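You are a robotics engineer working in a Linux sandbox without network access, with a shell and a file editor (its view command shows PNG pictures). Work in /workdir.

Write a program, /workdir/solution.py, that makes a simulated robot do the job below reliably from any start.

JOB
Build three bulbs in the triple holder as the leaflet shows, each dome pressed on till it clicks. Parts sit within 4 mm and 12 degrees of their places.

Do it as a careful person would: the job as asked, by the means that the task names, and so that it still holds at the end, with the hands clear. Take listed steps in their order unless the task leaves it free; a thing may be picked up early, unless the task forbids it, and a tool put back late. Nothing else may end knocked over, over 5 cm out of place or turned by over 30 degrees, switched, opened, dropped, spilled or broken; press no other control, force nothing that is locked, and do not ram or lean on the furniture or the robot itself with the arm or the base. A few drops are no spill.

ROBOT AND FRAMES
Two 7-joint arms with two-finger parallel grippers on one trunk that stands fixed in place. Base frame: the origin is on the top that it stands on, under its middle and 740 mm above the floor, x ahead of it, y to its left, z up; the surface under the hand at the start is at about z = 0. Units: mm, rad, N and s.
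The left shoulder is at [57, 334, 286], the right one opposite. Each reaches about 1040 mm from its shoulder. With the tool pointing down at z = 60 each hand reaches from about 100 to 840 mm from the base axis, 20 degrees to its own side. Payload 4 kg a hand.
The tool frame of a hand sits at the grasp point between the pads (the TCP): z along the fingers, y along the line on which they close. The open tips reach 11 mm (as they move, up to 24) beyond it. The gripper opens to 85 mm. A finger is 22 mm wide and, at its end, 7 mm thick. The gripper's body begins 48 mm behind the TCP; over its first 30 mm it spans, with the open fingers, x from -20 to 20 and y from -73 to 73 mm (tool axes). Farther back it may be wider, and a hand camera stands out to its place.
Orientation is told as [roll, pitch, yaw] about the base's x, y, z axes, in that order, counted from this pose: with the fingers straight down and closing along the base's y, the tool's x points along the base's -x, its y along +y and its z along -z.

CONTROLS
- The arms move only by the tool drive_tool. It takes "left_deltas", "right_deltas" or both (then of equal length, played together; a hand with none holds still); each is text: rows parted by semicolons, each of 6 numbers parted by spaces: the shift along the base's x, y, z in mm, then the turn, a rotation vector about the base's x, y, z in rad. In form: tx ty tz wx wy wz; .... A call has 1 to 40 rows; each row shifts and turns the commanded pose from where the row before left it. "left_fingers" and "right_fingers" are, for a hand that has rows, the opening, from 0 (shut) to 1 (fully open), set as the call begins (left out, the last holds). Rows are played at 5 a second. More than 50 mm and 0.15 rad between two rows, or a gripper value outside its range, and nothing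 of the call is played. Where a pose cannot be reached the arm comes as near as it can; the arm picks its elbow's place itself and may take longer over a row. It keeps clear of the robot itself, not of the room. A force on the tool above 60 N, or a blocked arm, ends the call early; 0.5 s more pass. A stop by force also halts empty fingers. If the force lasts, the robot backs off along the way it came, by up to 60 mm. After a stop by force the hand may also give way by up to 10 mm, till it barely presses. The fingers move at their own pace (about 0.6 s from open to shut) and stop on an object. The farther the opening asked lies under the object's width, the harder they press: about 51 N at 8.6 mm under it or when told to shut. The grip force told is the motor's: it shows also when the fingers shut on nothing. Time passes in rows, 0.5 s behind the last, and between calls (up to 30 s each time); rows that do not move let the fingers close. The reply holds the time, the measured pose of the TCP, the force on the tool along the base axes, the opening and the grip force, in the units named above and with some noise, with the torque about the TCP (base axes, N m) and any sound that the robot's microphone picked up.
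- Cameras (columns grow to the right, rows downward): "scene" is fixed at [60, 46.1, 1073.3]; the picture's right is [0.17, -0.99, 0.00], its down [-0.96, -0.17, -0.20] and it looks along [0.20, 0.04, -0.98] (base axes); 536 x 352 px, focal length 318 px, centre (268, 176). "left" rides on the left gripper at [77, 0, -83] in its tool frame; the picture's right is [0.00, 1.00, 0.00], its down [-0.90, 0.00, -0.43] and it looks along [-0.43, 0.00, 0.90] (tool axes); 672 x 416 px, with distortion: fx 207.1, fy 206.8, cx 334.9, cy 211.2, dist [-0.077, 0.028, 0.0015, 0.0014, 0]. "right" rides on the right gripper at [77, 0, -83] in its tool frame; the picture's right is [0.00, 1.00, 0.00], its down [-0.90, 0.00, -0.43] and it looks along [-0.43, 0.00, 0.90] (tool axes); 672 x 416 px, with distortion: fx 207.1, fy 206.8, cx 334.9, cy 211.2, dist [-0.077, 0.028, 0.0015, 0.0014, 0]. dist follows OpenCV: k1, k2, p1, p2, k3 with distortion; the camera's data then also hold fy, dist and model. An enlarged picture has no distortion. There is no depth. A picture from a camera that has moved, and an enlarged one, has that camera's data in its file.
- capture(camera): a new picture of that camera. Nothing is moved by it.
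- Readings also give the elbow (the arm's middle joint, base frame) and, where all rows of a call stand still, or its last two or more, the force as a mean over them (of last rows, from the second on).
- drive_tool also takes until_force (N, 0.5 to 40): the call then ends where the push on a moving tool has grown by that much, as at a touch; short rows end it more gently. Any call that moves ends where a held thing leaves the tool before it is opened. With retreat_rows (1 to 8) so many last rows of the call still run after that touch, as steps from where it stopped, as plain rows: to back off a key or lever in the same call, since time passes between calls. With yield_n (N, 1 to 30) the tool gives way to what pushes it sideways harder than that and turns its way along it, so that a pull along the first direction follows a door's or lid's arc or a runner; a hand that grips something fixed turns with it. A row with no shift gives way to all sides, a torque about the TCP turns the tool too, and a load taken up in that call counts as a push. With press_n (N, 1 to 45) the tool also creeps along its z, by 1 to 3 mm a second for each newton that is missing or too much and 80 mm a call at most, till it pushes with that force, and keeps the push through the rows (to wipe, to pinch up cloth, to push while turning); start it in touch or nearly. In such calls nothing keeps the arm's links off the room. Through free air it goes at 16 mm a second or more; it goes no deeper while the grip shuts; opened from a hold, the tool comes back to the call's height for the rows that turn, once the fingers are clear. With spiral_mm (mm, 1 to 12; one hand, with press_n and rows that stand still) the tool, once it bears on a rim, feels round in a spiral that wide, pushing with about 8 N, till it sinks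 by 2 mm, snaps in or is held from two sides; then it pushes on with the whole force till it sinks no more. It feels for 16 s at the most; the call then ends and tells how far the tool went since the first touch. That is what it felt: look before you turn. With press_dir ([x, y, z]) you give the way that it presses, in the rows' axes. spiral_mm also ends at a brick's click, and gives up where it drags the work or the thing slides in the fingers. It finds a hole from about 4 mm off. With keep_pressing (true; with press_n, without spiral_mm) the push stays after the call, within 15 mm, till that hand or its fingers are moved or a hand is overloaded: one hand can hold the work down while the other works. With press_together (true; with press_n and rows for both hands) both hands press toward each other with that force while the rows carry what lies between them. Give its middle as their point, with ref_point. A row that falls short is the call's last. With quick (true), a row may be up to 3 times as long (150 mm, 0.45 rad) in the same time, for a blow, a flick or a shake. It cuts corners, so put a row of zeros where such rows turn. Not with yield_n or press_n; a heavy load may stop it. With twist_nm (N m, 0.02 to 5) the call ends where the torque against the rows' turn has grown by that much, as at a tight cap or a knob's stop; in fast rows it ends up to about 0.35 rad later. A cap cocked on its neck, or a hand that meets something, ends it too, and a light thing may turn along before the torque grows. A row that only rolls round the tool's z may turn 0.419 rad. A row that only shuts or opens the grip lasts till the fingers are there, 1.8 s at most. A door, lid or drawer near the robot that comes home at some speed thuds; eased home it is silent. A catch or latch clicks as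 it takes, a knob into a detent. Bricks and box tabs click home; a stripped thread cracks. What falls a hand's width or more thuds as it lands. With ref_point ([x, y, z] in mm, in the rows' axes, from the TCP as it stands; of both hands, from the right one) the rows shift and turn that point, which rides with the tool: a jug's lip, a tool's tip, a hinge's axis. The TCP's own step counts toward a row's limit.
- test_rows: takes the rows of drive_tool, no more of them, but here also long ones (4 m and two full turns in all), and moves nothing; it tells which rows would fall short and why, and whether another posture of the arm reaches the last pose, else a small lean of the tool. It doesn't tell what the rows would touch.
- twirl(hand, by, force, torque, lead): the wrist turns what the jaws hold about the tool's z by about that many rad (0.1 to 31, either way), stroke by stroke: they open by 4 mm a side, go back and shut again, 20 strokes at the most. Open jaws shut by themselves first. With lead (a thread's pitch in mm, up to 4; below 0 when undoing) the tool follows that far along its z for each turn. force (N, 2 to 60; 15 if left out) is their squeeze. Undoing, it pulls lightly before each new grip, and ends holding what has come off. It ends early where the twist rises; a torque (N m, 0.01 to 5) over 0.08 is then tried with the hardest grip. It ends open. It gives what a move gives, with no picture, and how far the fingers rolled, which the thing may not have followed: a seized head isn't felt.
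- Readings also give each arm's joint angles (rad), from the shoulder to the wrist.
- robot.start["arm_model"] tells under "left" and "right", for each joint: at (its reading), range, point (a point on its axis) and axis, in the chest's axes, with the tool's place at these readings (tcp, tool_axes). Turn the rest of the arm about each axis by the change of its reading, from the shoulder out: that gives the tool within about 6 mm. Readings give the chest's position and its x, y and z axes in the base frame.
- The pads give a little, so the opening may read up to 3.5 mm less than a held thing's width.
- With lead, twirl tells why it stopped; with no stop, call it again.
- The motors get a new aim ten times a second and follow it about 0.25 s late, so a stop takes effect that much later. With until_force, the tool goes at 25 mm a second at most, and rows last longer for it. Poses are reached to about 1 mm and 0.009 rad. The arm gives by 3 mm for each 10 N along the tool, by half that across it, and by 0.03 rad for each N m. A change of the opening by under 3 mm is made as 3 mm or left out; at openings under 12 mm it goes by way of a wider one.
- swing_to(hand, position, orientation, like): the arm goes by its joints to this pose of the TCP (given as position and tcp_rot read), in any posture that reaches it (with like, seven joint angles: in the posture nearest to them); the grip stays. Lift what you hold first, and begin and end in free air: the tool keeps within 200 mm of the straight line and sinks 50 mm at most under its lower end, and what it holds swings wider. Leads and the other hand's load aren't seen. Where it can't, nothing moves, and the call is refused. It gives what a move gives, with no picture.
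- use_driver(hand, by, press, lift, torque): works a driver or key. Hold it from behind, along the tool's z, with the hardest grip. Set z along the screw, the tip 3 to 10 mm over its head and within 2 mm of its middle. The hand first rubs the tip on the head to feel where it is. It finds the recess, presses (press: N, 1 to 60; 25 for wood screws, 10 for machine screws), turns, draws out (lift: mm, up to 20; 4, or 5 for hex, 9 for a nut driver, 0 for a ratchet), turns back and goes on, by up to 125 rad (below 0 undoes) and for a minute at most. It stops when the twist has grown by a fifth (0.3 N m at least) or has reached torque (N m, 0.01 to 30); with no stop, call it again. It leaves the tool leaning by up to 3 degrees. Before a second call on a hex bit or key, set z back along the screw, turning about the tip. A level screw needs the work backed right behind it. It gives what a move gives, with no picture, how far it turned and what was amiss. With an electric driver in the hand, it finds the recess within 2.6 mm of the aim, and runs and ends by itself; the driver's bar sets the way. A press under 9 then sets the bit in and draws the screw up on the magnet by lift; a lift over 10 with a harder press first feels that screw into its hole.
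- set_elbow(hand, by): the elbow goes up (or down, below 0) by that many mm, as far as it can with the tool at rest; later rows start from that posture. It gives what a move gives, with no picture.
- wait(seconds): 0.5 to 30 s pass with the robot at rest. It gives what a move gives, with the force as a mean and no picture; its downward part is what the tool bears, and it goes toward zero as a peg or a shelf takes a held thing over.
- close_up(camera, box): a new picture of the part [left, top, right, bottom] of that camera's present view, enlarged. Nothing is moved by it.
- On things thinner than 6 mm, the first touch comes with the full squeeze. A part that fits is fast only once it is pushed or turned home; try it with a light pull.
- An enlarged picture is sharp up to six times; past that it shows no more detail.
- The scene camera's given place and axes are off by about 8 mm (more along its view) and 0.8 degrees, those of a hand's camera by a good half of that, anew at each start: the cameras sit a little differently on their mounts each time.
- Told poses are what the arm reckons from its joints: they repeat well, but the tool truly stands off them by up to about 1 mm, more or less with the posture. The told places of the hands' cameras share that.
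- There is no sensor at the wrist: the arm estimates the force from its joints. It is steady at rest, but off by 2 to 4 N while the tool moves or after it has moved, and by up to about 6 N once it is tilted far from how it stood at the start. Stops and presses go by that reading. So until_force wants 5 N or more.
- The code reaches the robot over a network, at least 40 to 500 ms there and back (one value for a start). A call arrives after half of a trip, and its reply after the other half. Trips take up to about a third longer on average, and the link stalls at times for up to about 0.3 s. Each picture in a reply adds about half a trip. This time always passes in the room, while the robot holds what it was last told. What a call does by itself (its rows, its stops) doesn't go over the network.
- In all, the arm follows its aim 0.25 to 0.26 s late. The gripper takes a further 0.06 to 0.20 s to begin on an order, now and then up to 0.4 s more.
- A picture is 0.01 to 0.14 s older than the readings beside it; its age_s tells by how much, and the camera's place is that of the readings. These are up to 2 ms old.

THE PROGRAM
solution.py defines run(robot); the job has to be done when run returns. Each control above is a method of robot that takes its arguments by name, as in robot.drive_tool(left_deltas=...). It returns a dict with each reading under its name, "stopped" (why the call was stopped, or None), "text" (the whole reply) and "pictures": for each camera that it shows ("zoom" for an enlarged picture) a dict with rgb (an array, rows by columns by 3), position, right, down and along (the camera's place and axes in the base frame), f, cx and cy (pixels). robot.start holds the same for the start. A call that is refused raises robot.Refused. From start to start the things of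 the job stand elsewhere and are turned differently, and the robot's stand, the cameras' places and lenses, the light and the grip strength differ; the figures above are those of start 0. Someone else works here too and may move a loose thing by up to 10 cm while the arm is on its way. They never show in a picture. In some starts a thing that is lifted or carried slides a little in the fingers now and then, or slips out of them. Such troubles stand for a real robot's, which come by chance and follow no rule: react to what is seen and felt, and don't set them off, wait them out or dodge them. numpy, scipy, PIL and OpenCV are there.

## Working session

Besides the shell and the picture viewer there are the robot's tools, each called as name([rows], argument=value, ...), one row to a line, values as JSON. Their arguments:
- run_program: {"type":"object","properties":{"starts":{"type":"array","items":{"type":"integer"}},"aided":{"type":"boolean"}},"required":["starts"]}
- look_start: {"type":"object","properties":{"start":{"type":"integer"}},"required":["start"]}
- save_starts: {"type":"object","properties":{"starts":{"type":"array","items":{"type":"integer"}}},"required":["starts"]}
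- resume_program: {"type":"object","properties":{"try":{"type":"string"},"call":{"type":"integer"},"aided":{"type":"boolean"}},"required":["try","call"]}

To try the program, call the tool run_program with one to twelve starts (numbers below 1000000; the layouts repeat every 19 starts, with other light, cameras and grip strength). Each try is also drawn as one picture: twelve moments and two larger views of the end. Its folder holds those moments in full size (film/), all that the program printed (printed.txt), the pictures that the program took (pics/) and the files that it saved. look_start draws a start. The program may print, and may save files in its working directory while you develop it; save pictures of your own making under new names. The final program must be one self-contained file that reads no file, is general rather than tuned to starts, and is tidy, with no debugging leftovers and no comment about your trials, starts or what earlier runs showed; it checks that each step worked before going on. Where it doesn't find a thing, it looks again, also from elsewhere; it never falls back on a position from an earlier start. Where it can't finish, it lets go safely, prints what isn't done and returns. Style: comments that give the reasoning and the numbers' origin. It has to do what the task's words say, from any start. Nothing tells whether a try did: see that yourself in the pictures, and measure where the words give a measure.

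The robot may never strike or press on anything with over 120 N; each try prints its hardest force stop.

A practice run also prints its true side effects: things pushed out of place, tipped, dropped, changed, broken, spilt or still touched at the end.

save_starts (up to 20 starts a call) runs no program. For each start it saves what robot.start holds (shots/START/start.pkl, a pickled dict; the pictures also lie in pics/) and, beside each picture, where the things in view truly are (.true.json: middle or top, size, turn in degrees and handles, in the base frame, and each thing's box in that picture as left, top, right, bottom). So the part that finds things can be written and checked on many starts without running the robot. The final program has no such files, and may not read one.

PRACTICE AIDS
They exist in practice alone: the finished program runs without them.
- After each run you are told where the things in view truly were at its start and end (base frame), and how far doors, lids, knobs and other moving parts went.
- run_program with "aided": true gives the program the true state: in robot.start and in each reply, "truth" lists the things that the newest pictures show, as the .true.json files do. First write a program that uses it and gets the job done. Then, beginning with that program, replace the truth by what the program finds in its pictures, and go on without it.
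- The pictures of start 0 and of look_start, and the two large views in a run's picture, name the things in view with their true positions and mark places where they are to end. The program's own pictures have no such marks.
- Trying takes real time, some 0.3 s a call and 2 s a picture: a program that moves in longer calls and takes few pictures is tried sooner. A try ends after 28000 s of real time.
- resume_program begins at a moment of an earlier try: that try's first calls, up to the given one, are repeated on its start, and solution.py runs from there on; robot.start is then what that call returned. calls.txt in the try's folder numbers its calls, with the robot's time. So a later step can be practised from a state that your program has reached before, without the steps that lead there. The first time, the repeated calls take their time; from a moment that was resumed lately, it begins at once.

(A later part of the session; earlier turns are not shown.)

```bash
cd /workdir && cat src/d_room.py src/e_arm.py
```

```text
# ---------------------------------------------------------------------------------------------
# The room
# ---------------------------------------------------------------------------------------------

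# An upright obstacle: a rectangle of half sizes (a, b) with a rounded margin, from bottom to
# top. Its half size b shrinks by `taper` for each mm of height.
Solid = namedtuple("Solid", "x y yaw a b margin top bottom taper", defaults=(0.0, 0.0))

SHOULDERS = {"left": np.array([60.0, 330.0, 285.6]), "right": np.array([60.0, -330.0, 285.6])}
BASES = [Solid(x, y, 0, 0, 0, 50, 340) for x, y, _ in SHOULDERS.values()]
# The scene camera's mast: its foot, the bracket on it, and the pole that leans back from there.
MAST = [Solid(0, 0, 0, 0, 0, 48, 200), Solid(-20, 0, 0, 70, 22, 4, 220, 60),
        Solid(-100, 0, 0, 50, 0, 30, 900, 100)]
# The leaflet is folded like a roof; the boards are given as half length, half width, height.
LEAFLET = (210.0, 96.5, 265.0)
HOLDER = (134.65, 39.7, 18.0)
SPARE_BOARDS = ((120.0, 35.0, 22.0), (95.0, 28.0, 18.0))
PITCH = 90.0  # between the holder's sockets


def solid_points(solid):
    """Points whose hull holds a solid."""
    loops = [block(solid.a, solid.b - solid.taper * z, z)[::2, None] + ring(solid.margin, 0, 12)
             for z in np.linspace(solid.bottom, solid.top, 5)]
    return apply(shift(solid.x, solid.y) @ turn(z=solid.yaw), np.vstack(loops).reshape(-1, 3))


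def holder_edges():
    """The outlines of the holder's top and of its three sockets, in its own frame."""
    board = block(*HOLDER)
    flanges, collars = ([lathe(*profile) + [x, 0, 0] for x in (-PITCH, 0, PITCH)]
                        for profile in (((23.9, 18), (23.9, 22)), ((17.6, 22), (17.6, 44))))
    sockets = [[Edge(flange, "ruddy", -1, [collar], board), Edge(collar, "ruddy", -1, [flange], board)]
               for flange, collar in zip(flanges, collars)]
    return Edge(board, "ruddy", 1, flanges + collars), sockets


def distance_to(solids, points):
    """The least distance from any of the points to any of the solids; below zero inside."""
    least = np.inf
    for solid in solids:
        near = points[points[:, 2] < solid.top + 40]
        if not len(near):
            continue
        x, y, z = near[:, 0] - solid.x, near[:, 1] - solid.y, near[:, 2]
        cos, sin = np.cos(solid.yaw), np.sin(solid.yaw)
        u = np.abs(x * cos + y * sin) - solid.a
        v = np.abs(y * cos - x * sin) - solid.b + solid.taper * np.minimum(z, solid.top)
        level = np.hypot(u.clip(0), v.clip(0)) + np.minimum(np.maximum(u, v), 0) - solid.margin
        upright = np.maximum(z - solid.top, solid.bottom - z if solid.bottom else -np.inf)
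        distance = np.hypot(level.clip(0), upright.clip(0)) + np.minimum(np.maximum(level, upright), 0)
        least = min(least, distance.min())
    return least


class Room:
    """What is known of the bench: its green top, the walls, the leaflet, boards and parts."""

    CELL = 4.0
    GRID = np.stack(np.meshgrid(np.arange(-300, 1100, CELL), np.arange(-1100, 900, CELL),
                                indexing="ij"), -1)
    # The bench stands in a corner: wherever its top ends ahead or to the right, a wall may rise.
    WALLWARD = np.array([[np.cos(a), np.sin(a)] for a in np.arange(-110, 56, 2.5) * DEG])

    def __init__(self):
        self.green = np.zeros(self.GRID.shape[:2], bool)
        self.outline = None      # of the top, a convex polygon
        self.leaflet = None
        self.boards = []
        self.parts = []          # the loose parts
        self.built = [0.0] * 3   # the height of what stands in each socket
        self.holder = None

    def level(self, z):
        return np.dstack([self.GRID, np.full(self.GRID.shape[:2], z)])

    def add_floor(self, view):
        """Note where a picture shows the bare top."""
        points = self.level(0.0)
        uv = view.pixels(points)
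        green = view.shows(uv) & (sample(view.green, uv) > 0.7) & (view.steepness(points) > 0.35)
        self.green |= cv2.morphologyEx(green.astype(np.uint8), cv2.MORPH_OPEN, np.ones((3, 3))) > 0
        # Green patches elsewhere in the room are small beside the top.
        _, labels, stats, _ = cv2.connectedComponentsWithStats(self.green.astype(np.uint8))
        large = 1 + np.flatnonzero(stats[1:, cv2.CC_STAT_AREA] * self.CELL ** 2 > 150 ** 2)
        if len(large):
            self.outline = cv2.convexHull(self.GRID[np.isin(labels, large)].astype(np.float32))

    def inset(self, point):
        """How far a point lies inside the edge of the top."""
        return cv2.pointPolygonTest(self.outline, (float(point[0]), float(point[1])), True)

    def is_bare(self, point, radius):
        near = np.hypot(*(self.GRID - point[:2]).T).T < radius
        return self.green[near].all()

    def best_rectangle(self, field, pattern, reach):
        """The place, yaw and score at which `pattern(u, v)` matches a map best."""
        steps = np.arange(-round(reach / self.CELL), round(reach / self.CELL) + 1) * self.CELL
        x, y = np.meshgrid(steps, steps, indexing="ij")

        def match(yaw):
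            weights = pattern(x * np.cos(yaw) + y * np.sin(yaw), y * np.cos(yaw) - x * np.sin(yaw))
            score = cv2.filter2D(field.astype(np.float32), -1, weights.astype(np.float32),
                                 borderType=cv2.BORDER_CONSTANT)
            cell = np.unravel_index(score.argmax(), score.shape)
            return float(score[cell]), *self.GRID[cell], yaw

        rough = max(match(yaw) for yaw in np.arange(-180, 180, 4) * DEG)
        return max(match(rough[3] + step) for step in np.arange(-3, 3.1, 1) * DEG)

    def find_leaflet(self):
        """The leaflet stands where the top was never seen, with the top showing before it."""
        on_top = cv2.fillConvexPoly(np.zeros(self.green.shape, np.uint8), np.round(
            (self.outline[:, 0] - self.GRID[0, 0]) / self.CELL)[:, ::-1].astype(np.int32), 1)
        width, depth, height = LEAFLET

        def pattern(u, v):
            front = v + depth
            under = (abs(u) < width) & (front > 0) & (front < 50)
            behind = (abs(u) < width - 40) & (front > 50) & (v < depth)
            before = (abs(u) < width + 30) & (front > -30) & (front < 50) & ~under
            return (under / under.sum() + behind / behind.sum() - before / before.sum()) / 3

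        score, x, y, yaw = self.best_rectangle(on_top * (1 - 2.0 * self.green), pattern, 270)
        if score > 0.7:
            self.leaflet = Solid(x, y, yaw, width, depth, 5, height + 5, 0, depth / (height + 5))
        return self.leaflet is not None

    def find_boards(self, views):
        """Find the holder and the two spare boards on a map of where the pictures show wood."""
        points = self.level(HOLDER[2] + 1)
        wood, weight = np.zeros(self.green.shape), np.full(self.green.shape, 1e-3)
        for view in views:
            uv = view.pixels(points)
            hidden = view.robot | view.cover([solid_points(self.leaflet)], grow=2) | (view.white > 0.7)
            share = view.shows(uv, hidden) * view.steepness(points).clip(0) ** 6
            wood += share * sample(view.wood * ramp(view.ruddy, 0.7, 1.4), uv)
            weight += share
        wood /= weight
        self.boards = []
        for size in (HOLDER,) + SPARE_BOARDS:
            def pattern(u, v):
                board = (abs(u) < size[0]) & (abs(v) < size[1])
                around = (abs(u) < size[0] + 16) & (abs(v) < size[1] + 16) & ~board
                if size is not HOLDER:
                    return board / board.sum() - around / around.sum()
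                sockets = board & (np.hypot(wrap(u, PITCH), v) < 22)
                board &= ~sockets
                return board / board.sum() - around / around.sum() - 0.7 * sockets / sockets.sum()

            score, x, y, yaw = self.best_rectangle(wood, pattern, 165)
            # Till the cameras are calibrated the map is blurred, most of all the small sockets.
            if score > (0.15 if size is HOLDER else 0.35):
                self.boards.append(Solid(x, y, yaw, size[0], size[1], 2, size[2]))
                local = apply(turn(z=-yaw), points - [x, y, 0])
                wood[(abs(local[..., 0]) < size[0] + 10) & (abs(local[..., 1]) < size[1] + 10)] = 0
                if size is HOLDER:
                    self.holder = shift(x, y) @ turn(z=yaw)
            elif size is HOLDER:
                return False
        return True

    def ground(self, point):
        """The height of what a thing at this place rests on."""
        probe = np.array([[point[0], point[1], 0.0]])
        return max([board.top for board in self.boards if distance_to([board], probe) < -4], default=0.0)

    def socket_solids(self):
        places = [apply(self.holder, [(index - 1) * PITCH, 0, 0]) for index in range(3)]
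        # An empty socket is 44 high on a flange of radius 24; a bulb has a radius of 27.
        return [Solid(x, y, 0, 0, 0, 28 if top else 24, top or 44.0)
                for (x, y, _), top in zip(places, self.built)]

    def fixture_pieces(self):
        """Convex pieces over what could be taken for a loose part and is none."""
        return [solid_points(solid) for solid in [self.leaflet] + self.socket_solids()]

    def note_parts(self, views):
        """Bring the list of loose parts up to date with these pictures."""
        found = [part for view in views for part in scan(view, self)]
        kept = [part for part in self.parts if not any(part.gone_from(view) for view in views)]
        self.parts = []
        for part in sorted(found + kept, key=lambda part: -part.trust * (0.8 if part in kept else 1)):
            # Two sightings this near are of one part: the better one counts.
            twins = [other for other in self.parts if apart(part.middle, other.middle)
                     < (20 if DRIVER in (part.kind, other.kind) else 36)]
            if twins:
                twins[0].tries = max(twins[0].tries, part.tries)
            else:
                self.parts.append(part)

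    def parts_of(self, kind):
        """The loose parts of a kind, the surest first."""
        return [part for part in self.parts if part.kind is kind]

    def solids(self, without=None):
        """All obstacles but one: `without` is a part or a socket's number."""
        fixed = BASES + MAST + self.boards
        if self.leaflet is None:
            # Till the leaflet is found, it could stand anywhere.
            return fixed + [Solid(0, 0, 0, 2000, 2000, 0, LEAFLET[2] + 20)]
        sockets = self.socket_solids() if self.holder is not None else []
        return (fixed + [self.leaflet] + [solid for index, solid in enumerate(sockets) if index != without]
                + [part.solid() for part in self.parts if part is not without])

    def room_around(self, point):
        """How far a place on the top is from anything on it, and from its edge."""
        return min(distance_to(self.solids(), point[None] + [0, 0, 5]), self.inset(point))

    def clearance(self, points, without=None, others=()):
        """How near these points come to anything in the room."""
        # The walls are known to about 20 mm, from pictures that show their foot at a slant.
        walls = (self.outline[:, 0] @ self.WALLWARD.T).max(0) - 20
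        # Things stand on the top and fingers come close to it, so it counts as a little lower.
        return min((walls - points[:, :2] @ self.WALLWARD.T).min(), points[:, 2].min() + 4,
                   distance_to(self.solids(without) + list(others), points))


# ---------------------------------------------------------------------------------------------
# The arms
# ---------------------------------------------------------------------------------------------

UPPER_ARM, FOREARM, WRIST_TO_TCP = 420.8, 314.4, 309.5
BALL = lathe((40, -45), (60, 0), (40, 45))[::4]  # holds a joint of the arm
HOME_HEIGHT = 410.0  # the fingers pass over the leaflet
ROUTE_HEIGHTS = (90, 130, 170, 210, 260, 320, 380, 430)
NEAR, WIDE = 3.0, 12.0  # the room to leave when going straight up or down, and when travelling
HOVER = 40.0  # the last stretch to a part: from here the fingertips clear its top


def rows_text(poses):
    return ";".join(" ".join(f"{value:.5f}" for value in np.r_[b[:3, 3] - a[:3, 3], turn_between(a, b)])
                    for a, b in zip(poses, poses[1:]))


class Link:
    """The robot, its two arms and their latest readings."""

    def __init__(self, robot, room):
        self.robot, self.readings = robot, robot.start
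        self.sounds = []
        self.arms = [Arm(side, self, room) for side in SHOULDERS]

    def other(self, arm):
        return next(other for other in self.arms if other is not arm)

    def call(self, control, **arguments):
        """Use a control that moves something, and keep its readings."""
        try:
            self.readings = getattr(self.robot, control)(**arguments)
        except self.robot.Refused as refusal:
            raise Trouble(f"{control} was refused: {refusal}") from refusal
        if self.readings.get("heard"):
            self.sounds.append(str(self.readings["heard"]))
        return self.readings

    def robot_pieces(self, viewer):
        """Convex pieces that hold as much of the robot as the viewer's camera may see."""
        pieces = [solid_points(solid) for solid in BASES + MAST[:2]]
        for arm in self.arms:
            joints = [arm.shoulder, np.array(self.readings[arm.side + "_elbow"])]
            if arm is not viewer:
                joints.append(apply(arm.pose, [0, 0, -WRIST_TO_TCP]))
                pieces.append(apply(arm.pose, hand_points(arm.gap)))
            pieces += [loft(a + BALL, b + BALL, 8) for a, b in zip(joints, joints[1:])]
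        return pieces


class Arm:
    """One arm with its hand and camera. It keeps its elbow up, over the line to its wrist."""

    def __init__(self, side, link, room):
        self.side, self.link, self.room = side, link, room
        self.shoulder = SHOULDERS[side]
        self.outward = 1 if side == "left" else -1
        self.lens = link.readings["pictures"][side]
        self.cast = colour_cast(self.lens)
        self.fix = np.zeros(6)   # the camera's shift and turn on its mount
        self.holder = None       # the holder's pose by this arm's own reckoning
        self.held = None         # the part in the hand, posed in the tool frame
        self.parked = False

    def read(self, name):
        return self.link.readings[f"{self.side}_{name}"]

    @property
    def pose(self):
        pose = shift(*self.read("position"))
        pose[:3, :3] = Rotation.from_euler("xyz", self.read("tcp_rot")).as_matrix() @ np.diag([-1, 1, -1])
        return pose

    @property
    def gap(self):
        return float(np.clip(self.read("finger_gap"), 0, FULL_GAP))

    @property
    def load(self):
        """Points on what the hand holds; a part that has slipped may stand out any way."""
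        if self.held is None:
            return None
< truncated lines 302-323 >
...f joints is None:
            return wrist[None]
        elbow = self.shoulder + apply(turn(z=-self.outward * joints[0]) @ turn(y=joints[1]), [0, 0, UPPER_ARM])
        return loft(wrist + BALL, (wrist + elbow) / 2 + BALL, 4)

    def coordinates(self, pose):
        """The wrist's bearing, the camera's heading counted from it, and the tool's tilt."""
        axis = np.cross([0, 0, -1], pose[:3, 2])
        tilt = axis * np.arctan2(np.linalg.norm(axis), -pose[2, 2]) / max(np.linalg.norm(axis), 1e-9)
        azimuth = bearing(apply(pose, [0, 0, -WRIST_TO_TCP]) - self.shoulder)
        return azimuth, wrap(bearing((turn(*tilt).T @ pose)[:2, 0]) - azimuth), tilt

    def twist(self, pose):
        """How far the last joint is from its middle; its stop is at 3.05."""
        return abs(self.coordinates(pose)[1])

    def can_reach(self, pose, margin=1.0):
        """Whether a pose is inside the arm's limits. A goal keeps the whole margin, so that the
        ways to and from it, which keep none, don't hang on a hair."""
        joints = self.joints(pose)
        if joints is None:
            return False
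        # The joints' stops are at 3.05, the elbow's at 0.03 and 2.53, and the wrist's at 2.04.
        # The robot keeps a hand about 150 mm from the other arm's base.
        limits = ((2.7 - abs(joints[0])) / 0.25, (joints[3] - 0.2) / 0.18, (2.525 - joints[3]) / 0.02,
                  (2.03 - joints[5]) / 0.08, (2.9 - self.twist(pose)) / 0.25,
                  (apart(apply(pose, [0, 0, -WRIST_TO_TCP]), self.shoulder) - 150) / 20,
                  (apart(pose[:3, 3], self.link.other(self).shoulder) - 142) / 8)
        return min(limits) > margin

    def serves(self, point):
        """Whether the hand can work at a point with its fingers straight down."""
        return self.can_reach(tool_pose(point + [0, 0, 20], bearing(point - self.shoulder)))

    def leg(self, start, end, count, arc=False):
        """Poses from start to end, straight or round the shoulder, never through the stop of
        the first or the last joint."""
        (azimuth0, twist0, tilt0), (azimuth1, twist1, tilt1) = map(self.coordinates, (start, end))
        a, b = start[:3, 3] - self.shoulder, end[:3, 3] - self.shoulder
        sweep = bearing(b) - bearing(a) if arc else 0.0
        b = apply(turn(z=-sweep), b)
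        poses = []
        for t in np.linspace(0, 1, count + 1):
            point = self.shoulder + apply(turn(z=sweep * t), a + (b - a) * t)
            heading = azimuth0 + twist0 + (azimuth1 - azimuth0 + twist1 - twist0) * t
            poses.append(shift(*point) @ turn(*(tilt0 + (tilt1 - tilt0) * t)) @ turn(z=heading) @ DOWN)
        return poses

    def row_count(self, start, end, arc=False, step=35.0):
        """Rows for a leg, inside the limits of 50 mm and 0.15 rad a row."""
        poses = self.leg(start, end, 6, arc)
        return max(int(np.ceil(6 * max(np.linalg.norm(b[:3, 3] - a[:3, 3]) / step,
                                       np.linalg.norm(turn_between(a, b)) / 0.125)))
                   for a, b in zip(poses, poses[1:])) or 1

    # -- planning --

    def clearance(self, poses, gap=None, load=None, without=None):
        """How near the hand, with its load, comes to anything in these poses."""
        points = hand_points(self.gap if gap is None else gap)
        if load is not None:
            points = np.vstack([points, load])
        other, others = self.link.other(self), []
        if other.parked:
            x, y, z = other.pose[:3, 3]
            others = [Solid(x, y, 0, 0, 0, 90, z + 360, z - 25)]
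        clouds = [apply(pose, points) for pose in poses]
        # A leaning hand brings the forearm low.
        clouds += [self.forearm(pose) for pose in poses[::3] if pose[2, 2] > -0.9]
        return self.room.clearance(np.vstack(clouds), without, others)

    def room_at(self, pose, gap, load=None, without=None):
        """The room that the hand has on the last stretch to a pose; below zero out of reach."""
        stretch = [pose @ shift(z=-back) for back in np.linspace(0, HOVER, 4)]
        if not (self.can_reach(stretch[0]) and self.can_reach(stretch[-1])):
            return -1.0
        return self.clearance(stretch, gap, load, without)

    def routes(self, start, end, gap=None, load=None):
        """Free ways between two poses, the lowest first: back along the tool, across, and in.
        A route is a list of legs (start, end, arc)."""
        def free(a, b, arc, room):
            poses = self.leg(a, b, 2 * self.row_count(a, b, arc), arc)
            return (all(self.can_reach(pose, 0) for pose in poses[2::2])
                    and self.clearance(poses, gap, load) >= room)

        def ladder(pose, room):
            """For each height, the nearest to it that the hand gets by backing out of a pose."""
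            rungs = [pose]
            for height in heights:
                rise = max(height - pose[2, 3], 0)
                ways = (pose @ shift(z=-rise / max(-pose[2, 2], 0.7)), shift(z=rise) @ pose)
                rungs.append(next((way for way in ways if rise and free(pose, way, False, room)), rungs[-1]))
                yield rungs[-1]

        def crossings(a, b, detour):
            if not detour:
                return [[(a, b, False)], [(a, b, True)]]
            # The hand can turn and lean in the open, ahead of its own base.
            hub = self.rest_pose(-25 * DEG, 340)
            c, d = (shift(*hub[:2, 3] - pose[:2, 3]) @ pose for pose in (a, b))
            return [legs for arc in (False, True) for legs in (
                [(a, c, arc), (c, b, arc)], [(a, d, arc), (d, b, arc)], [(a, c, arc), (c, d, False), (d, b, arc)])]

        # A pose that is hemmed in may be left, as long as the hand comes no nearer to anything.
        least = min(NEAR, self.clearance([start], gap, load) - 0.5)
        heights = [0] + [height for height in ROUTE_HEIGHTS if height > min(start[2, 3], end[2, 3])]
        for room, detour in ((WIDE, False), (WIDE, True), (least, False), (least, True)):
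            for height, a, b in zip(heights, ladder(start, least), ladder(end, NEAR)):
                if room < WIDE and max(height, min(start[2, 3], end[2, 3])) < 170:
                    continue
                for across in crossings(a, b, detour):
                    if all(free(*leg, room) for leg in across):
                        legs = [(start, a, False)] + across + [(b, end, False)]
                        yield [leg for leg in legs if not np.allclose(leg[0], leg[1], atol=1e-4)]

    def test(self, legs):
        """Whether the robot finds all of these legs in reach, without meeting itself."""
        poses = [self.pose]
        for a, b, arc in legs:
            poses += self.leg(a, b, int(np.ceil(self.row_count(a, b, arc) / 5)), arc)[1:]
        try:
            reply = self.link.robot.test_rows(**{self.side + "_deltas": rows_text(poses[:41])})
        except self.link.robot.Refused:
            return False
        return "every row is in reach" in reply["text"]

    # -- moving --

    def drive(self, poses, gap=None, **options):
        """Play poses as rows; a stop is a trouble unless a touch was asked for."""
        if gap is not None:
            options[self.side + "_fingers"] = float(np.clip(gap / FULL_GAP, 0, 1))
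        self.parked = False
        for first in range(0, len(poses) - 1, 40):
            reply = self.link.call("drive_tool", **options,
                                   **{self.side + "_deltas": rows_text(poses[first:first + 41])})
            # Between a housing's facets and its corners the gap differs by 1.6 mm.
            if self.held and self.held.gap and (
                    "left the tool" in (reply["stopped"] or "") or abs(self.gap - self.held.gap) > 2.1):
                self.held.gap = None
                raise Trouble(f"a {self.held.kind.name} slipped")
            if reply["stopped"]:
                if "until_force" in options or "press_n" in options:
                    break
                raise Trouble(f"the {self.side} arm was stopped: {reply['stopped']}")
        return reply

    def move(self, end, arc=False, step=35.0, within=4.0, gap=None):
        """Go to a pose by one leg. Rows count from the measured pose, so that a rest left by
        friction or by a press is made up in the next round."""
        for _ in range(4):
            start = self.pose
            self.drive(self.leg(start, end, self.row_count(start, end, arc, step), arc), gap)
            miss = np.linalg.norm(self.pose[:3, 3] - end[:3, 3])
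            askew = np.linalg.norm(turn_between(self.pose, end))
            if miss < within and askew < within / 100 + 0.003:
                return
        if miss > 4 or askew > 0.04:
            raise Trouble(f"the {self.side} arm fell {miss:.0f} mm short")

    def feel(self, end, force, step=3.0):
        """Go slowly toward a pose till the push grows by `force`; tell whether it did."""
        start = self.pose
        reply = self.drive(self.leg(start, end, self.row_count(start, end, step=step)), until_force=force)
        return bool(reply["stopped"])

    def sink(self, end):
        """Come down on a pose in three stages. The joints stick by up to a millimetre; each stage
        makes up for what the last one left, without turning them back."""
        height = self.pose[2, 3] - end[2, 3]
        for rest in (min(height / 2, 8), min(height / 4, 4), 0):
            start, stop = self.pose, shift(z=rest) @ end
            self.drive(self.leg(start, stop, self.row_count(start, stop, step=8)))

    def back_off(self, distance):
        self.move(self.pose @ shift(z=-distance), step=10)

    def swing(self, pose):
        """Go to a pose by the joints, into the posture with the elbow up."""
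        angles = Rotation.from_matrix(pose[:3, :3] @ np.diag([-1, 1, -1])).as_euler("xyz")
        self.link.call("swing_to", hand=self.side, position=pose[:3, 3].tolist(),
                       orientation=angles.tolist(), like=self.joints(pose).tolist())

    def straighten(self):
        """Rows let the elbow drift down sideways, toward the walls, and with the upper arm
        upright they wind the first and the third joint up against each other. Undo that."""
        if not self.can_reach(self.pose, 0):
            return
        wound = abs(self.read("joint angles")[2])
        sag = self.shoulder[2] + UPPER_ARM * np.cos(self.joints(self.pose)[1]) - self.read("elbow")[2]
        # Swung on the spot, the hand strays by up to 40 mm times the square of that angle.
        if wound > 0.8 and self.clearance([self.pose], load=self.load) > min(WIDE + 40 * wound ** 2, 100):
            self.swing(self.pose)
        elif sag > 18 and wound < 1.4:
            self.link.call("set_elbow", hand=self.side, by=float(sag))

    def follow(self, legs):
        for start, end, arc in legs:
            stops = self.leg(start, end, -(-self.row_count(start, end, arc) // 12), arc)
            for stop in stops[1:]:
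                self.move(stop, arc)
                if self.pose[2, 3] > 100:
                    self.straighten()

    def route_to(self, end, then=()):
        """A free route from here that the robot can play, along with the legs after it."""
        for legs in itertools.islice(self.routes(self.pose, end, load=self.load), 4):
            if not legs + list(then) or self.test(legs + list(then)):
                return legs
        return None

    def go(self, end, then=()):
        """Go to a pose if there is a free route to it and on from it; tell whether there was."""
        legs = self.route_to(end, then)
        if legs is not None:
            self.follow(legs)
        return legs is not None

    def set_gap(self, gap):
        self.drive([self.pose] * 4, gap)

    def let_go(self, gap):
        self.held = None
        self.set_gap(gap)

    def rest_pose(self, outward=-10 * DEG, radius=400.0):
        """A pose high over the bench, turned to the arm's own side by `outward`."""
        azimuth = self.outward * outward
        x, y, _ = self.shoulder + apply(turn(z=azimuth), [radius, 0, 0])
        return tool_pose([x, y, HOME_HEIGHT], azimuth)

    def park(self):
        """Stand aside, as far out as the walls allow."""
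        poses = (self.rest_pose(outward, 310) for outward in np.arange(60, -16, -15) * DEG)
        self.parked = self.parked or any(self.go(pose) for pose in poses
                                         if self.clearance([pose], load=self.load) > 25)
        if not self.parked:
            raise Trouble(f"no free way for the {self.side} arm")

    # -- looking --

    def capture(self):
        return View(self.link.robot.capture(camera=self.side)["pictures"][self.side], self)

    def close_up(self, points):
        """An enlarged picture that holds these points."""
        x, y, z = (apply(np.linalg.inv(self.pose), points) - CAMERA).T
        # The camera is turned 25.5 degrees toward the fingers.
        depth, down = np.maximum(0.9026 * z - 0.4305 * x, 1), -0.9026 * x - 0.4305 * z
        flat = np.c_[y / depth, down / depth].clip(-2, 2)
        r2 = (flat ** 2).sum(1, keepdims=True)
        k1, k2 = self.lens["dist"][:2]
        uv = flat * (1 + k1 * r2 + k2 * r2 ** 2) * self.lens["f"] + [self.lens["cx"], self.lens["cy"]]
        size = np.array(self.lens["rgb"].shape[1::-1])
        # Past six times a picture shows no more; the margin allows for the camera's errors.
        half = size / 2 * np.clip(((np.ptp(uv, axis=0) + 24) / size).max(), 1 / 6, 1)
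        middle = np.clip((uv.min(0) + uv.max(0)) / 2, half, size - half)
        box = [int(value) for value in np.r_[middle - half, middle + half]]
        return View(self.link.robot.close_up(camera=self.side, box=box)["pictures"]["zoom"], self)

    def view_poses(self, point, height):
        """Poses from which the camera sees a point, each with a cost: the best look straight
        down from about `height` above it."""
        here = self.pose
        headings = np.arange(12) * 30 * DEG
        for heading, slant, rise in itertools.product(headings, (0, 0.2, 0.45, 0.7), (0, 70, 150, 250)):
            above = height + rise
            eye = point + apply(turn(z=heading), [slant * above, 0, above])
            pose = tool_pose(eye, heading) @ shift(*-CAMERA)
            if self.can_reach(pose):
                swing = abs(self.coordinates(pose)[1] - self.coordinates(here)[1])
                yield (4 * slant + rise / 150 + 0.12 * swing + 0.1 * self.twist(pose) ** 2
                       + apart(pose[:3, 3], self.shoulder) / 1500), pose

    def sees(self, pose, point, without=None):
        """Whether the hand is free in this pose and nothing stands in the camera's way."""
        sight = loft(np.atleast_2d(point), np.atleast_2d(apply(pose, CAMERA)), 30)[5:]
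        return (self.clearance([pose], load=self.load) > WIDE
                and (self.room.leaflet is None or distance_to(self.room.solids(without), sight) > 12))
```

```bash
cd /workdir && sed -n 1,330p src/f_job.py
```

```text
# ---------------------------------------------------------------------------------------------
# The job
# ---------------------------------------------------------------------------------------------

# Places to look down on: the first set covers the bench, the second sees behind what hid
# something from the first.
STATIONS = (((430, -480), (200, -560), (430, -180), (190, -130), (190, 130), (430, 130), (330, 430)),
            ((560, -350), (320, -600), (320, -330), (100, -200), (320, -20), (100, 200), (320, 280),
             (560, 300), (200, 520)))
FAR, CLOSE = 420.0, 215.0  # camera heights; at the lower the fingers still clear a housing
SPARE = 13.0               # how much wider than a part the fingers open to take it
ASIDE = 55.0               # with a held part this far beside its seat, the camera sees both
MOST_LEAN = 72 * DEG       # beyond this the wrist would touch the top
TRIES = 14                 # troubles to put up with for each kind of part

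# A way to take a part: `held` is the part as it will then sit in the tool frame.
Pick = namedtuple("Pick", "arm heading width held")


def heading_of(pose):
    """The bearing of the camera's side of the hand."""
    return bearing(np.cross([0, 0, 1], pose[:3, 1]))


class Job:
    def __init__(self, robot):
        self.room = Room()
        self.link = Link(robot, self.room)
        self.arms = self.link.arms
        self.filled = [0, 0, 0]  # how many parts each socket has
        self.views = [View(arm.lens, arm) for arm in self.arms]
        self.due = None          # the socket that a part is on its way to, till it is seen there
        self.searches = 0
        self.chance = np.random.default_rng(0)

    def open_sockets(self, kind):
        return [socket for socket, count in enumerate(self.filled) if count == KINDS.index(kind)]

    def wanted(self, kind):
        return sum(count <= KINDS.index(kind) for count in self.filled)

    def socket_pose(self, socket, arm=None):
        return (arm or self.room).holder @ shift(x=(socket - 1) * PITCH)

    def nearest_arms(self, point):
        return sorted(self.arms, key=lambda arm: (not arm.serves(point), apart(point, arm.shoulder)))

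    def ready_arms(self):
        return sorted(self.arms, key=lambda arm: arm.parked)

    # -- looking --

    def face(self, point, height, arms=None, without=None, penalty=lambda pose: 0):
        """Bring a camera over a point, `height` over the top, and tell whose it is."""
        arms = arms or self.nearest_arms(point)
        options = [(cost + penalty(pose) + 0.5 * rank + 0.3 * arm.parked, arm, pose) for rank, arm in enumerate(arms)
                   for cost, pose in arm.view_poses(point, height - point[2])]
        free = (option for option in sorted(options, key=lambda option: option[0])
                if option[1].sees(option[2], point, without))
        for _, arm, pose in itertools.islice(free, 12):
            self.link.other(arm).park()
            if arm.go(pose):
                return arm
        raise Trouble("no camera can be brought over the place")

    def look_around(self, stations, height):
        views = []
        for x, y in stations:
            try:
                arm = self.face(np.array([x, y, 0.0]), height, [self.arms[y <= 0]])
            except Trouble:
                continue
            views.append(arm.capture())
            self.room.add_floor(views[-1])
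        return views

    def get_ready(self):
        """Raise both hands over the leaflet, bring them in from the walls and square the arms up."""
        for view in self.views:
            self.room.add_floor(view)
        for arm in sorted(self.arms, key=lambda arm: arm.outward * arm.pose[1, 3]):
            for point in (np.r_[arm.pose[:2, 3], HOME_HEIGHT], arm.rest_pose()[:3, 3]):
                way = point - arm.pose[:3, 3]
                steps = np.linspace(0, 1, int(np.linalg.norm(way) / 35) + 2)
                arm.drive([shift(*way * step) for step in steps])
        for arm in self.arms:
            arm.swing(arm.rest_pose())

    def survey(self):
        """Find the leaflet and the boards, calibrate the cameras, and then find the parts."""
        for stations in STATIONS:
            self.views += self.look_around(stations, FAR)
            if (self.room.find_leaflet() and self.room.find_boards(self.views)
                    and all(self.calibrate(arm) for arm in self.arms)):
                break
        else:
            raise Trouble("the leaflet or the holder was not found")
        self.room.green[:] = False
        for view in self.views:
            self.room.add_floor(view)
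        self.room.find_leaflet()
        self.room.find_boards(self.views)
        self.room.holder = self.arms[0].holder
        self.room.note_parts(self.views)
        if any(len(self.room.parts_of(kind)) < 3 for kind in KINDS):
            self.search(*KINDS)

    def calibrate(self, arm):
        """Fit the camera's errors and the holder's pose together, to pictures from several sides;
        tell whether the holder's outline was found in them."""
        holder = self.room.holder
        board, sockets = holder_edges()
        views = []
        for along, height in ((PITCH, CLOSE), (0, 330), (-PITCH, CLOSE), (0, CLOSE)) * 2:
            self.face(apply(holder, [along, 0, HOLDER[2]]), height, [arm], 1 + round(along / PITCH),
                      lambda pose: sum(np.cos(heading_of(pose) - heading_of(view.tool)) for view in views) / 2)
            views.append(arm.close_up(apply(holder, board.points)))
            if len(views) < 4:
                continue
            # The camera is off by some 5 mm and half a degree.
            x, share = fit(views, [board] + sum(sockets, []),
                           lambda x: (shift(x[6], x[7]) @ holder @ turn(z=x[8]), x[:6]), np.zeros(9),
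                           [5, 5, 5, 0.008, 0.008, 0.008, 8, 8, 0.05], (28, 20, 14, 10, 6, 3, 2, 1, 0.7))
            if share > 0.78:
                arm.fix, arm.holder = x[:6], shift(x[6], x[7]) @ holder @ turn(z=x[8])
                return True
        return False

    def search(self, *kinds):
        """Look over the bench again, from other places and lower each time."""
        self.searches += 1
        for station in STATIONS[self.searches % 2]:
            self.room.note_parts(self.look_around([station], max(FAR - 60 * self.searches, CLOSE)))
            if all(len(self.room.parts_of(kind)) >= self.wanted(kind) for kind in kinds):
                return

    def inspect(self, part):
        """Look at a part closely from above; the part as it is found there."""
        arm = self.face(part.middle, CLOSE, without=part)
        view = arm.close_up(part.middle + ring(52, 0))
        self.room.parts.remove(part)
        self.room.note_parts([view, arm.capture()])
        near = [other for other in self.room.parts_of(part.kind) if apart(other.middle, part.middle) < 30]
        if not near:
            raise Trouble(f"a {part.kind.name} is not where it was")
        found = min(near, key=lambda other: apart(other.middle, part.middle))
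        found.tries = part.tries
        if found.kind is HOUSING and found.upright:
            pose = turn_to_pocket(view, found.pose)
            if pose is not None:
                found.pose, found.oriented = pose, True
        return found

    # -- planning --

    def next_pair(self, kind):
        """A part and its socket, paired so that one hand can do both wherever that is possible."""
        def cost(part, socket):
            seat = apply(self.socket_pose(socket), [0, 0, 70])
            direct = any(arm.serves(part.middle) and arm.serves(seat) for arm in self.arms)
            return (not direct) + (apart(part.middle, seat) / 1000) ** 2

        sockets = self.open_sockets(kind)
        if len(self.room.parts_of(kind)) < len(sockets):
            self.search(kind)
        parts = self.room.parts_of(kind)[:len(sockets)]
        if not parts:
            # It may have fallen into a bulb.
            self.due = int(self.chance.choice(sockets))
            raise Trouble(f"no {kind.name} was found")
        pairs = min((list(zip(parts, order)) for order in itertools.permutations(sockets)),
                    key=lambda pairs: sum(cost(*pair) for pair in pairs))
        return min(pairs, key=lambda pair: (pair[0].tries // 2, cost(*pair)))

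    def picks(self, part, leans):
        """The ways to take a part, the best first."""
        options = []
        for heading, lean in itertools.product(part.headings(), leans):
            pose, width = part.grasp(heading, lean)
            held = Part(part.kind, np.linalg.inv(pose) @ part.pose)
            held.lean = lean
            for arm in self.arms:
                if arm.room_at(pose, width + SPARE, without=part) > NEAR:
                    # Room counts for the fingers' sides: their tips are near the top anyway.
                    room = arm.clearance([shift(z=12) @ pose], width + SPARE, without=part)
                    cost = (0.1 * arm.twist(pose) ** 2 + apart(pose[:3, 3], arm.shoulder) / 500
                            + max(abs(arm.joints(pose)[0]) - 1.6, 0)
                            - min(room, 15) / 10 + lean ** 2 + held.level() ** 2 + 0.7 * part.askew(heading))
                    # What went wrong twice is not tried in just the same way again.
                    cost += 0.4 * max(part.tries - 2, 0) * self.chance.random()
                    options.append((cost, Pick(arm, heading, width, held)))
        return [pick for _, pick in sorted(options, key=lambda option: option[0])]

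    def seatings(self, arm, held, socket):
        """The ways to put a held part into a socket, the best first: the tool's pose with the part
        in its seat, and a pose beside that from which the camera sees both."""
        kind, options = held.kind, []
        rim = self.room.socket_solids()[socket].top
        for yaw in np.arange(0, 360, 180 if kind.keyed else 30) * DEG:
            seat = self.socket_pose(socket, arm) @ shift(z=kind.seat) @ turn(z=yaw) @ np.linalg.inv(held.pose)
            if arm.room_at(seat, kind.width + SPARE, without=socket) < NEAR:
                continue
            for rise in (14, 42, 70):
                above = shift(z=rim + rise - kind.seat) @ seat
                beside = above @ shift(x=-ASIDE)
                if arm.can_reach(beside) and arm.clearance(
                        arm.leg(beside, above, 3), kind.width, held.points) > WIDE:
                    options.append((0.1 * arm.twist(seat) ** 2 + rise / 60, seat, above, beside))
                    break
        return [option[1:] for option in sorted(options, key=lambda option: option[0])]

    def spots(self):
        """Bare places on the top to set a part down on, the roomiest and most central first."""
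        options = []
        for x, y in itertools.product(range(120, 640, 30), range(-420, 440, 30)):
            point = np.array([x, y, 0.0])
            room = self.room.room_around(point)
            if room > 42 and self.room.is_bare(point, 30):
                served = sum(arm.serves(point) for arm in self.arms)
                options.append((apart(point, (350, 0)) / 300 - min(room, 90) / 40 - 2 * served, point))
        spots = []
        for _, point in sorted(options, key=lambda option: option[0]):
            if all(apart(point, other) > 60 for other in spots):
                spots.append(point)
        return spots[:12]

    def landings(self, arm, held, width, spots, upright):
        """The tool's poses that set a held part down on one of the spots: so that it ends upright,
        or else lying."""
        kind = held.kind
        square = abs(held.pose[1, 2]) < 0.1  # its axis lies across the line on which the pads close
        if upright:
            # A part that falls upright from a tilt can as well fall from a little higher.
            ways = [(held.level() + side * tilt * DEG, drop) for tilt in kind.rights for drop in (0, 18, 40)
                    for side in (1, -1) if square and (tilt or (drop, side) == (0, 1))]
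        else:
            # A housing that stood on its head is tipped far enough to fall on its side.
            tipped = kind is HOUSING and abs(wrap(held.level() - held.lean)) > 170 * DEG
            ways = [(held.lean + side * 55 * DEG, 0) for side in (1, -1) if tipped] + [(held.lean, 0)]
        for lean, drop in ways:
            if abs(wrap(lean)) > MOST_LEAN:
                continue
            tool = tool_pose([0, 0, 0], 0, lean)
            landed = Part(kind, tool @ held.pose)
            centred = shift(*-landed.middle[:2], drop - landed.points[:, 2].min()) @ tool
            for spot in spots:
                poses = [shift(*spot) @ turn(z=yaw) @ centred for yaw in np.arange(0, 360, 30) * DEG]
                free = (pose for pose in sorted(poses, key=arm.twist)
                        if arm.room_at(pose, width + SPARE, held.points) > NEAR)
                yield from itertools.islice(free, 3)

    def deliveries(self, part, sockets):
        """The picks that take a standing part straight to one of the sockets, with that socket."""
        picks = [pick for pick in self.picks(part, [0.0]) if pick.width < part.kind.width + 1]
        for socket, pick in itertools.product(sockets, picks):
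            if self.seatings(pick.arm, pick.held, socket):
                yield pick, socket

    def removals(self, part, upright):
        """The picks that take a part to a free spot, and leave it upright there or lying."""
        spots = self.spots()
        for pick in self.picks(part, np.arange(-60, 70, 7.5) * DEG):
            if any(True for _ in self.landings(pick.arm, pick.held, pick.width, spots, upright)):
                yield pick, None

    def plans(self, part, socket):
        """What to do with a part, the best first. One that can't go straight to a socket is stood
        on a free spot; one that can't be stood up from where it lies is first laid down elsewhere."""
        if part.upright and part.oriented:
            sockets = sorted(self.open_sockets(part.kind), key=lambda other: other != socket)
            yield from itertools.islice(self.deliveries(part, sockets), 12)
        yield from itertools.islice(self.removals(part, upright=True), 30)
        if not part.upright:
            yield from itertools.islice(self.removals(part, upright=False), 12)

    # -- handling --

    def fetch(self, part, socket):
        """Take a part by the first plan that the robot can play; tell the arm and the socket."""
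        for pick, target in self.plans(part, socket):
            arm = pick.arm
            self.link.other(arm).park()
            grasp, _ = part.grasp(pick.heading, pick.held.lean)
            hover = grasp @ shift(z=-HOVER)
            if abs(arm.gap - pick.width - SPARE) > 2:
                arm.set_gap(pick.width + SPARE)
            if arm.go(hover, then=[(hover, grasp, False)]):
                self.take(part, pick)
                return arm, target
        if part.lying:
            self.draw_clear(part)
        raise Trouble(f"there was no room to take a {part.kind.name}")

    def strokes(self, part):
        """The ways to draw a lying part toward more room: an arm, and its first and last pose."""
        points, others = part.points, self.room.solids(part)
        top = points[points[:, 2] > points[:, 2].max() - 1].mean(0) + [0, 0, tip_reach(0)]

        def room(way):
            moved = points + 25 * way
            return min(distance_to(others, moved), self.room.inset(moved.mean(0)) - 40)

        for way in sorted(ring(1, 0, 12), key=room, reverse=True)[:3]:
            for arm, heading in itertools.product(self.nearest_arms(top), (bearing(way), bearing(-way))):
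                # What rolls goes half as far as the fingertips, so it passes from their front to their back.
                first, last = (tool_pose(top + along * way, heading) for along in (-8, 28))
                if min(arm.room_at(pose, 0, without=part) for pose in (first, last)) > NEAR:
                    yield arm, first, last

    def draw_clear(self, part):
        """Roll or draw a part away from what it lies against, lightly, under the shut fingertips."""
        for arm, first, last in self.strokes(part):
            self.link.other(arm).park()
            arm.set_gap(0)
            hover = shift(z=20) @ first
            if arm.go(hover, then=[(hover, first, False), (first, last, False)]):
                if arm.feel(shift(z=-5) @ first, 6, step=2.5):
                    arm.drive(arm.leg(first, last, 12), press_n=5)
                    part.pose = shift(*0.7 * (last - first)[:3, 3]) @ part.pose
                return

    def take(self, part, pick):
        """With the hand just over a part: look once more, go down, shut and lift."""
        arm, kind = pick.arm, part.kind
        view = arm.close_up(part.points)
        pose, share = refine(view, kind, part.pose, view.fingers)
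        if not part.upright or share < 0.4 or apart(pose[:3, 3], part.pose[:3, 3]) > 4:
            # The look from above was the better one; where it keeps finding the part, it is believed.
            pose = part.pose
            if part.tries < 4 and not is_there(view, part):
```

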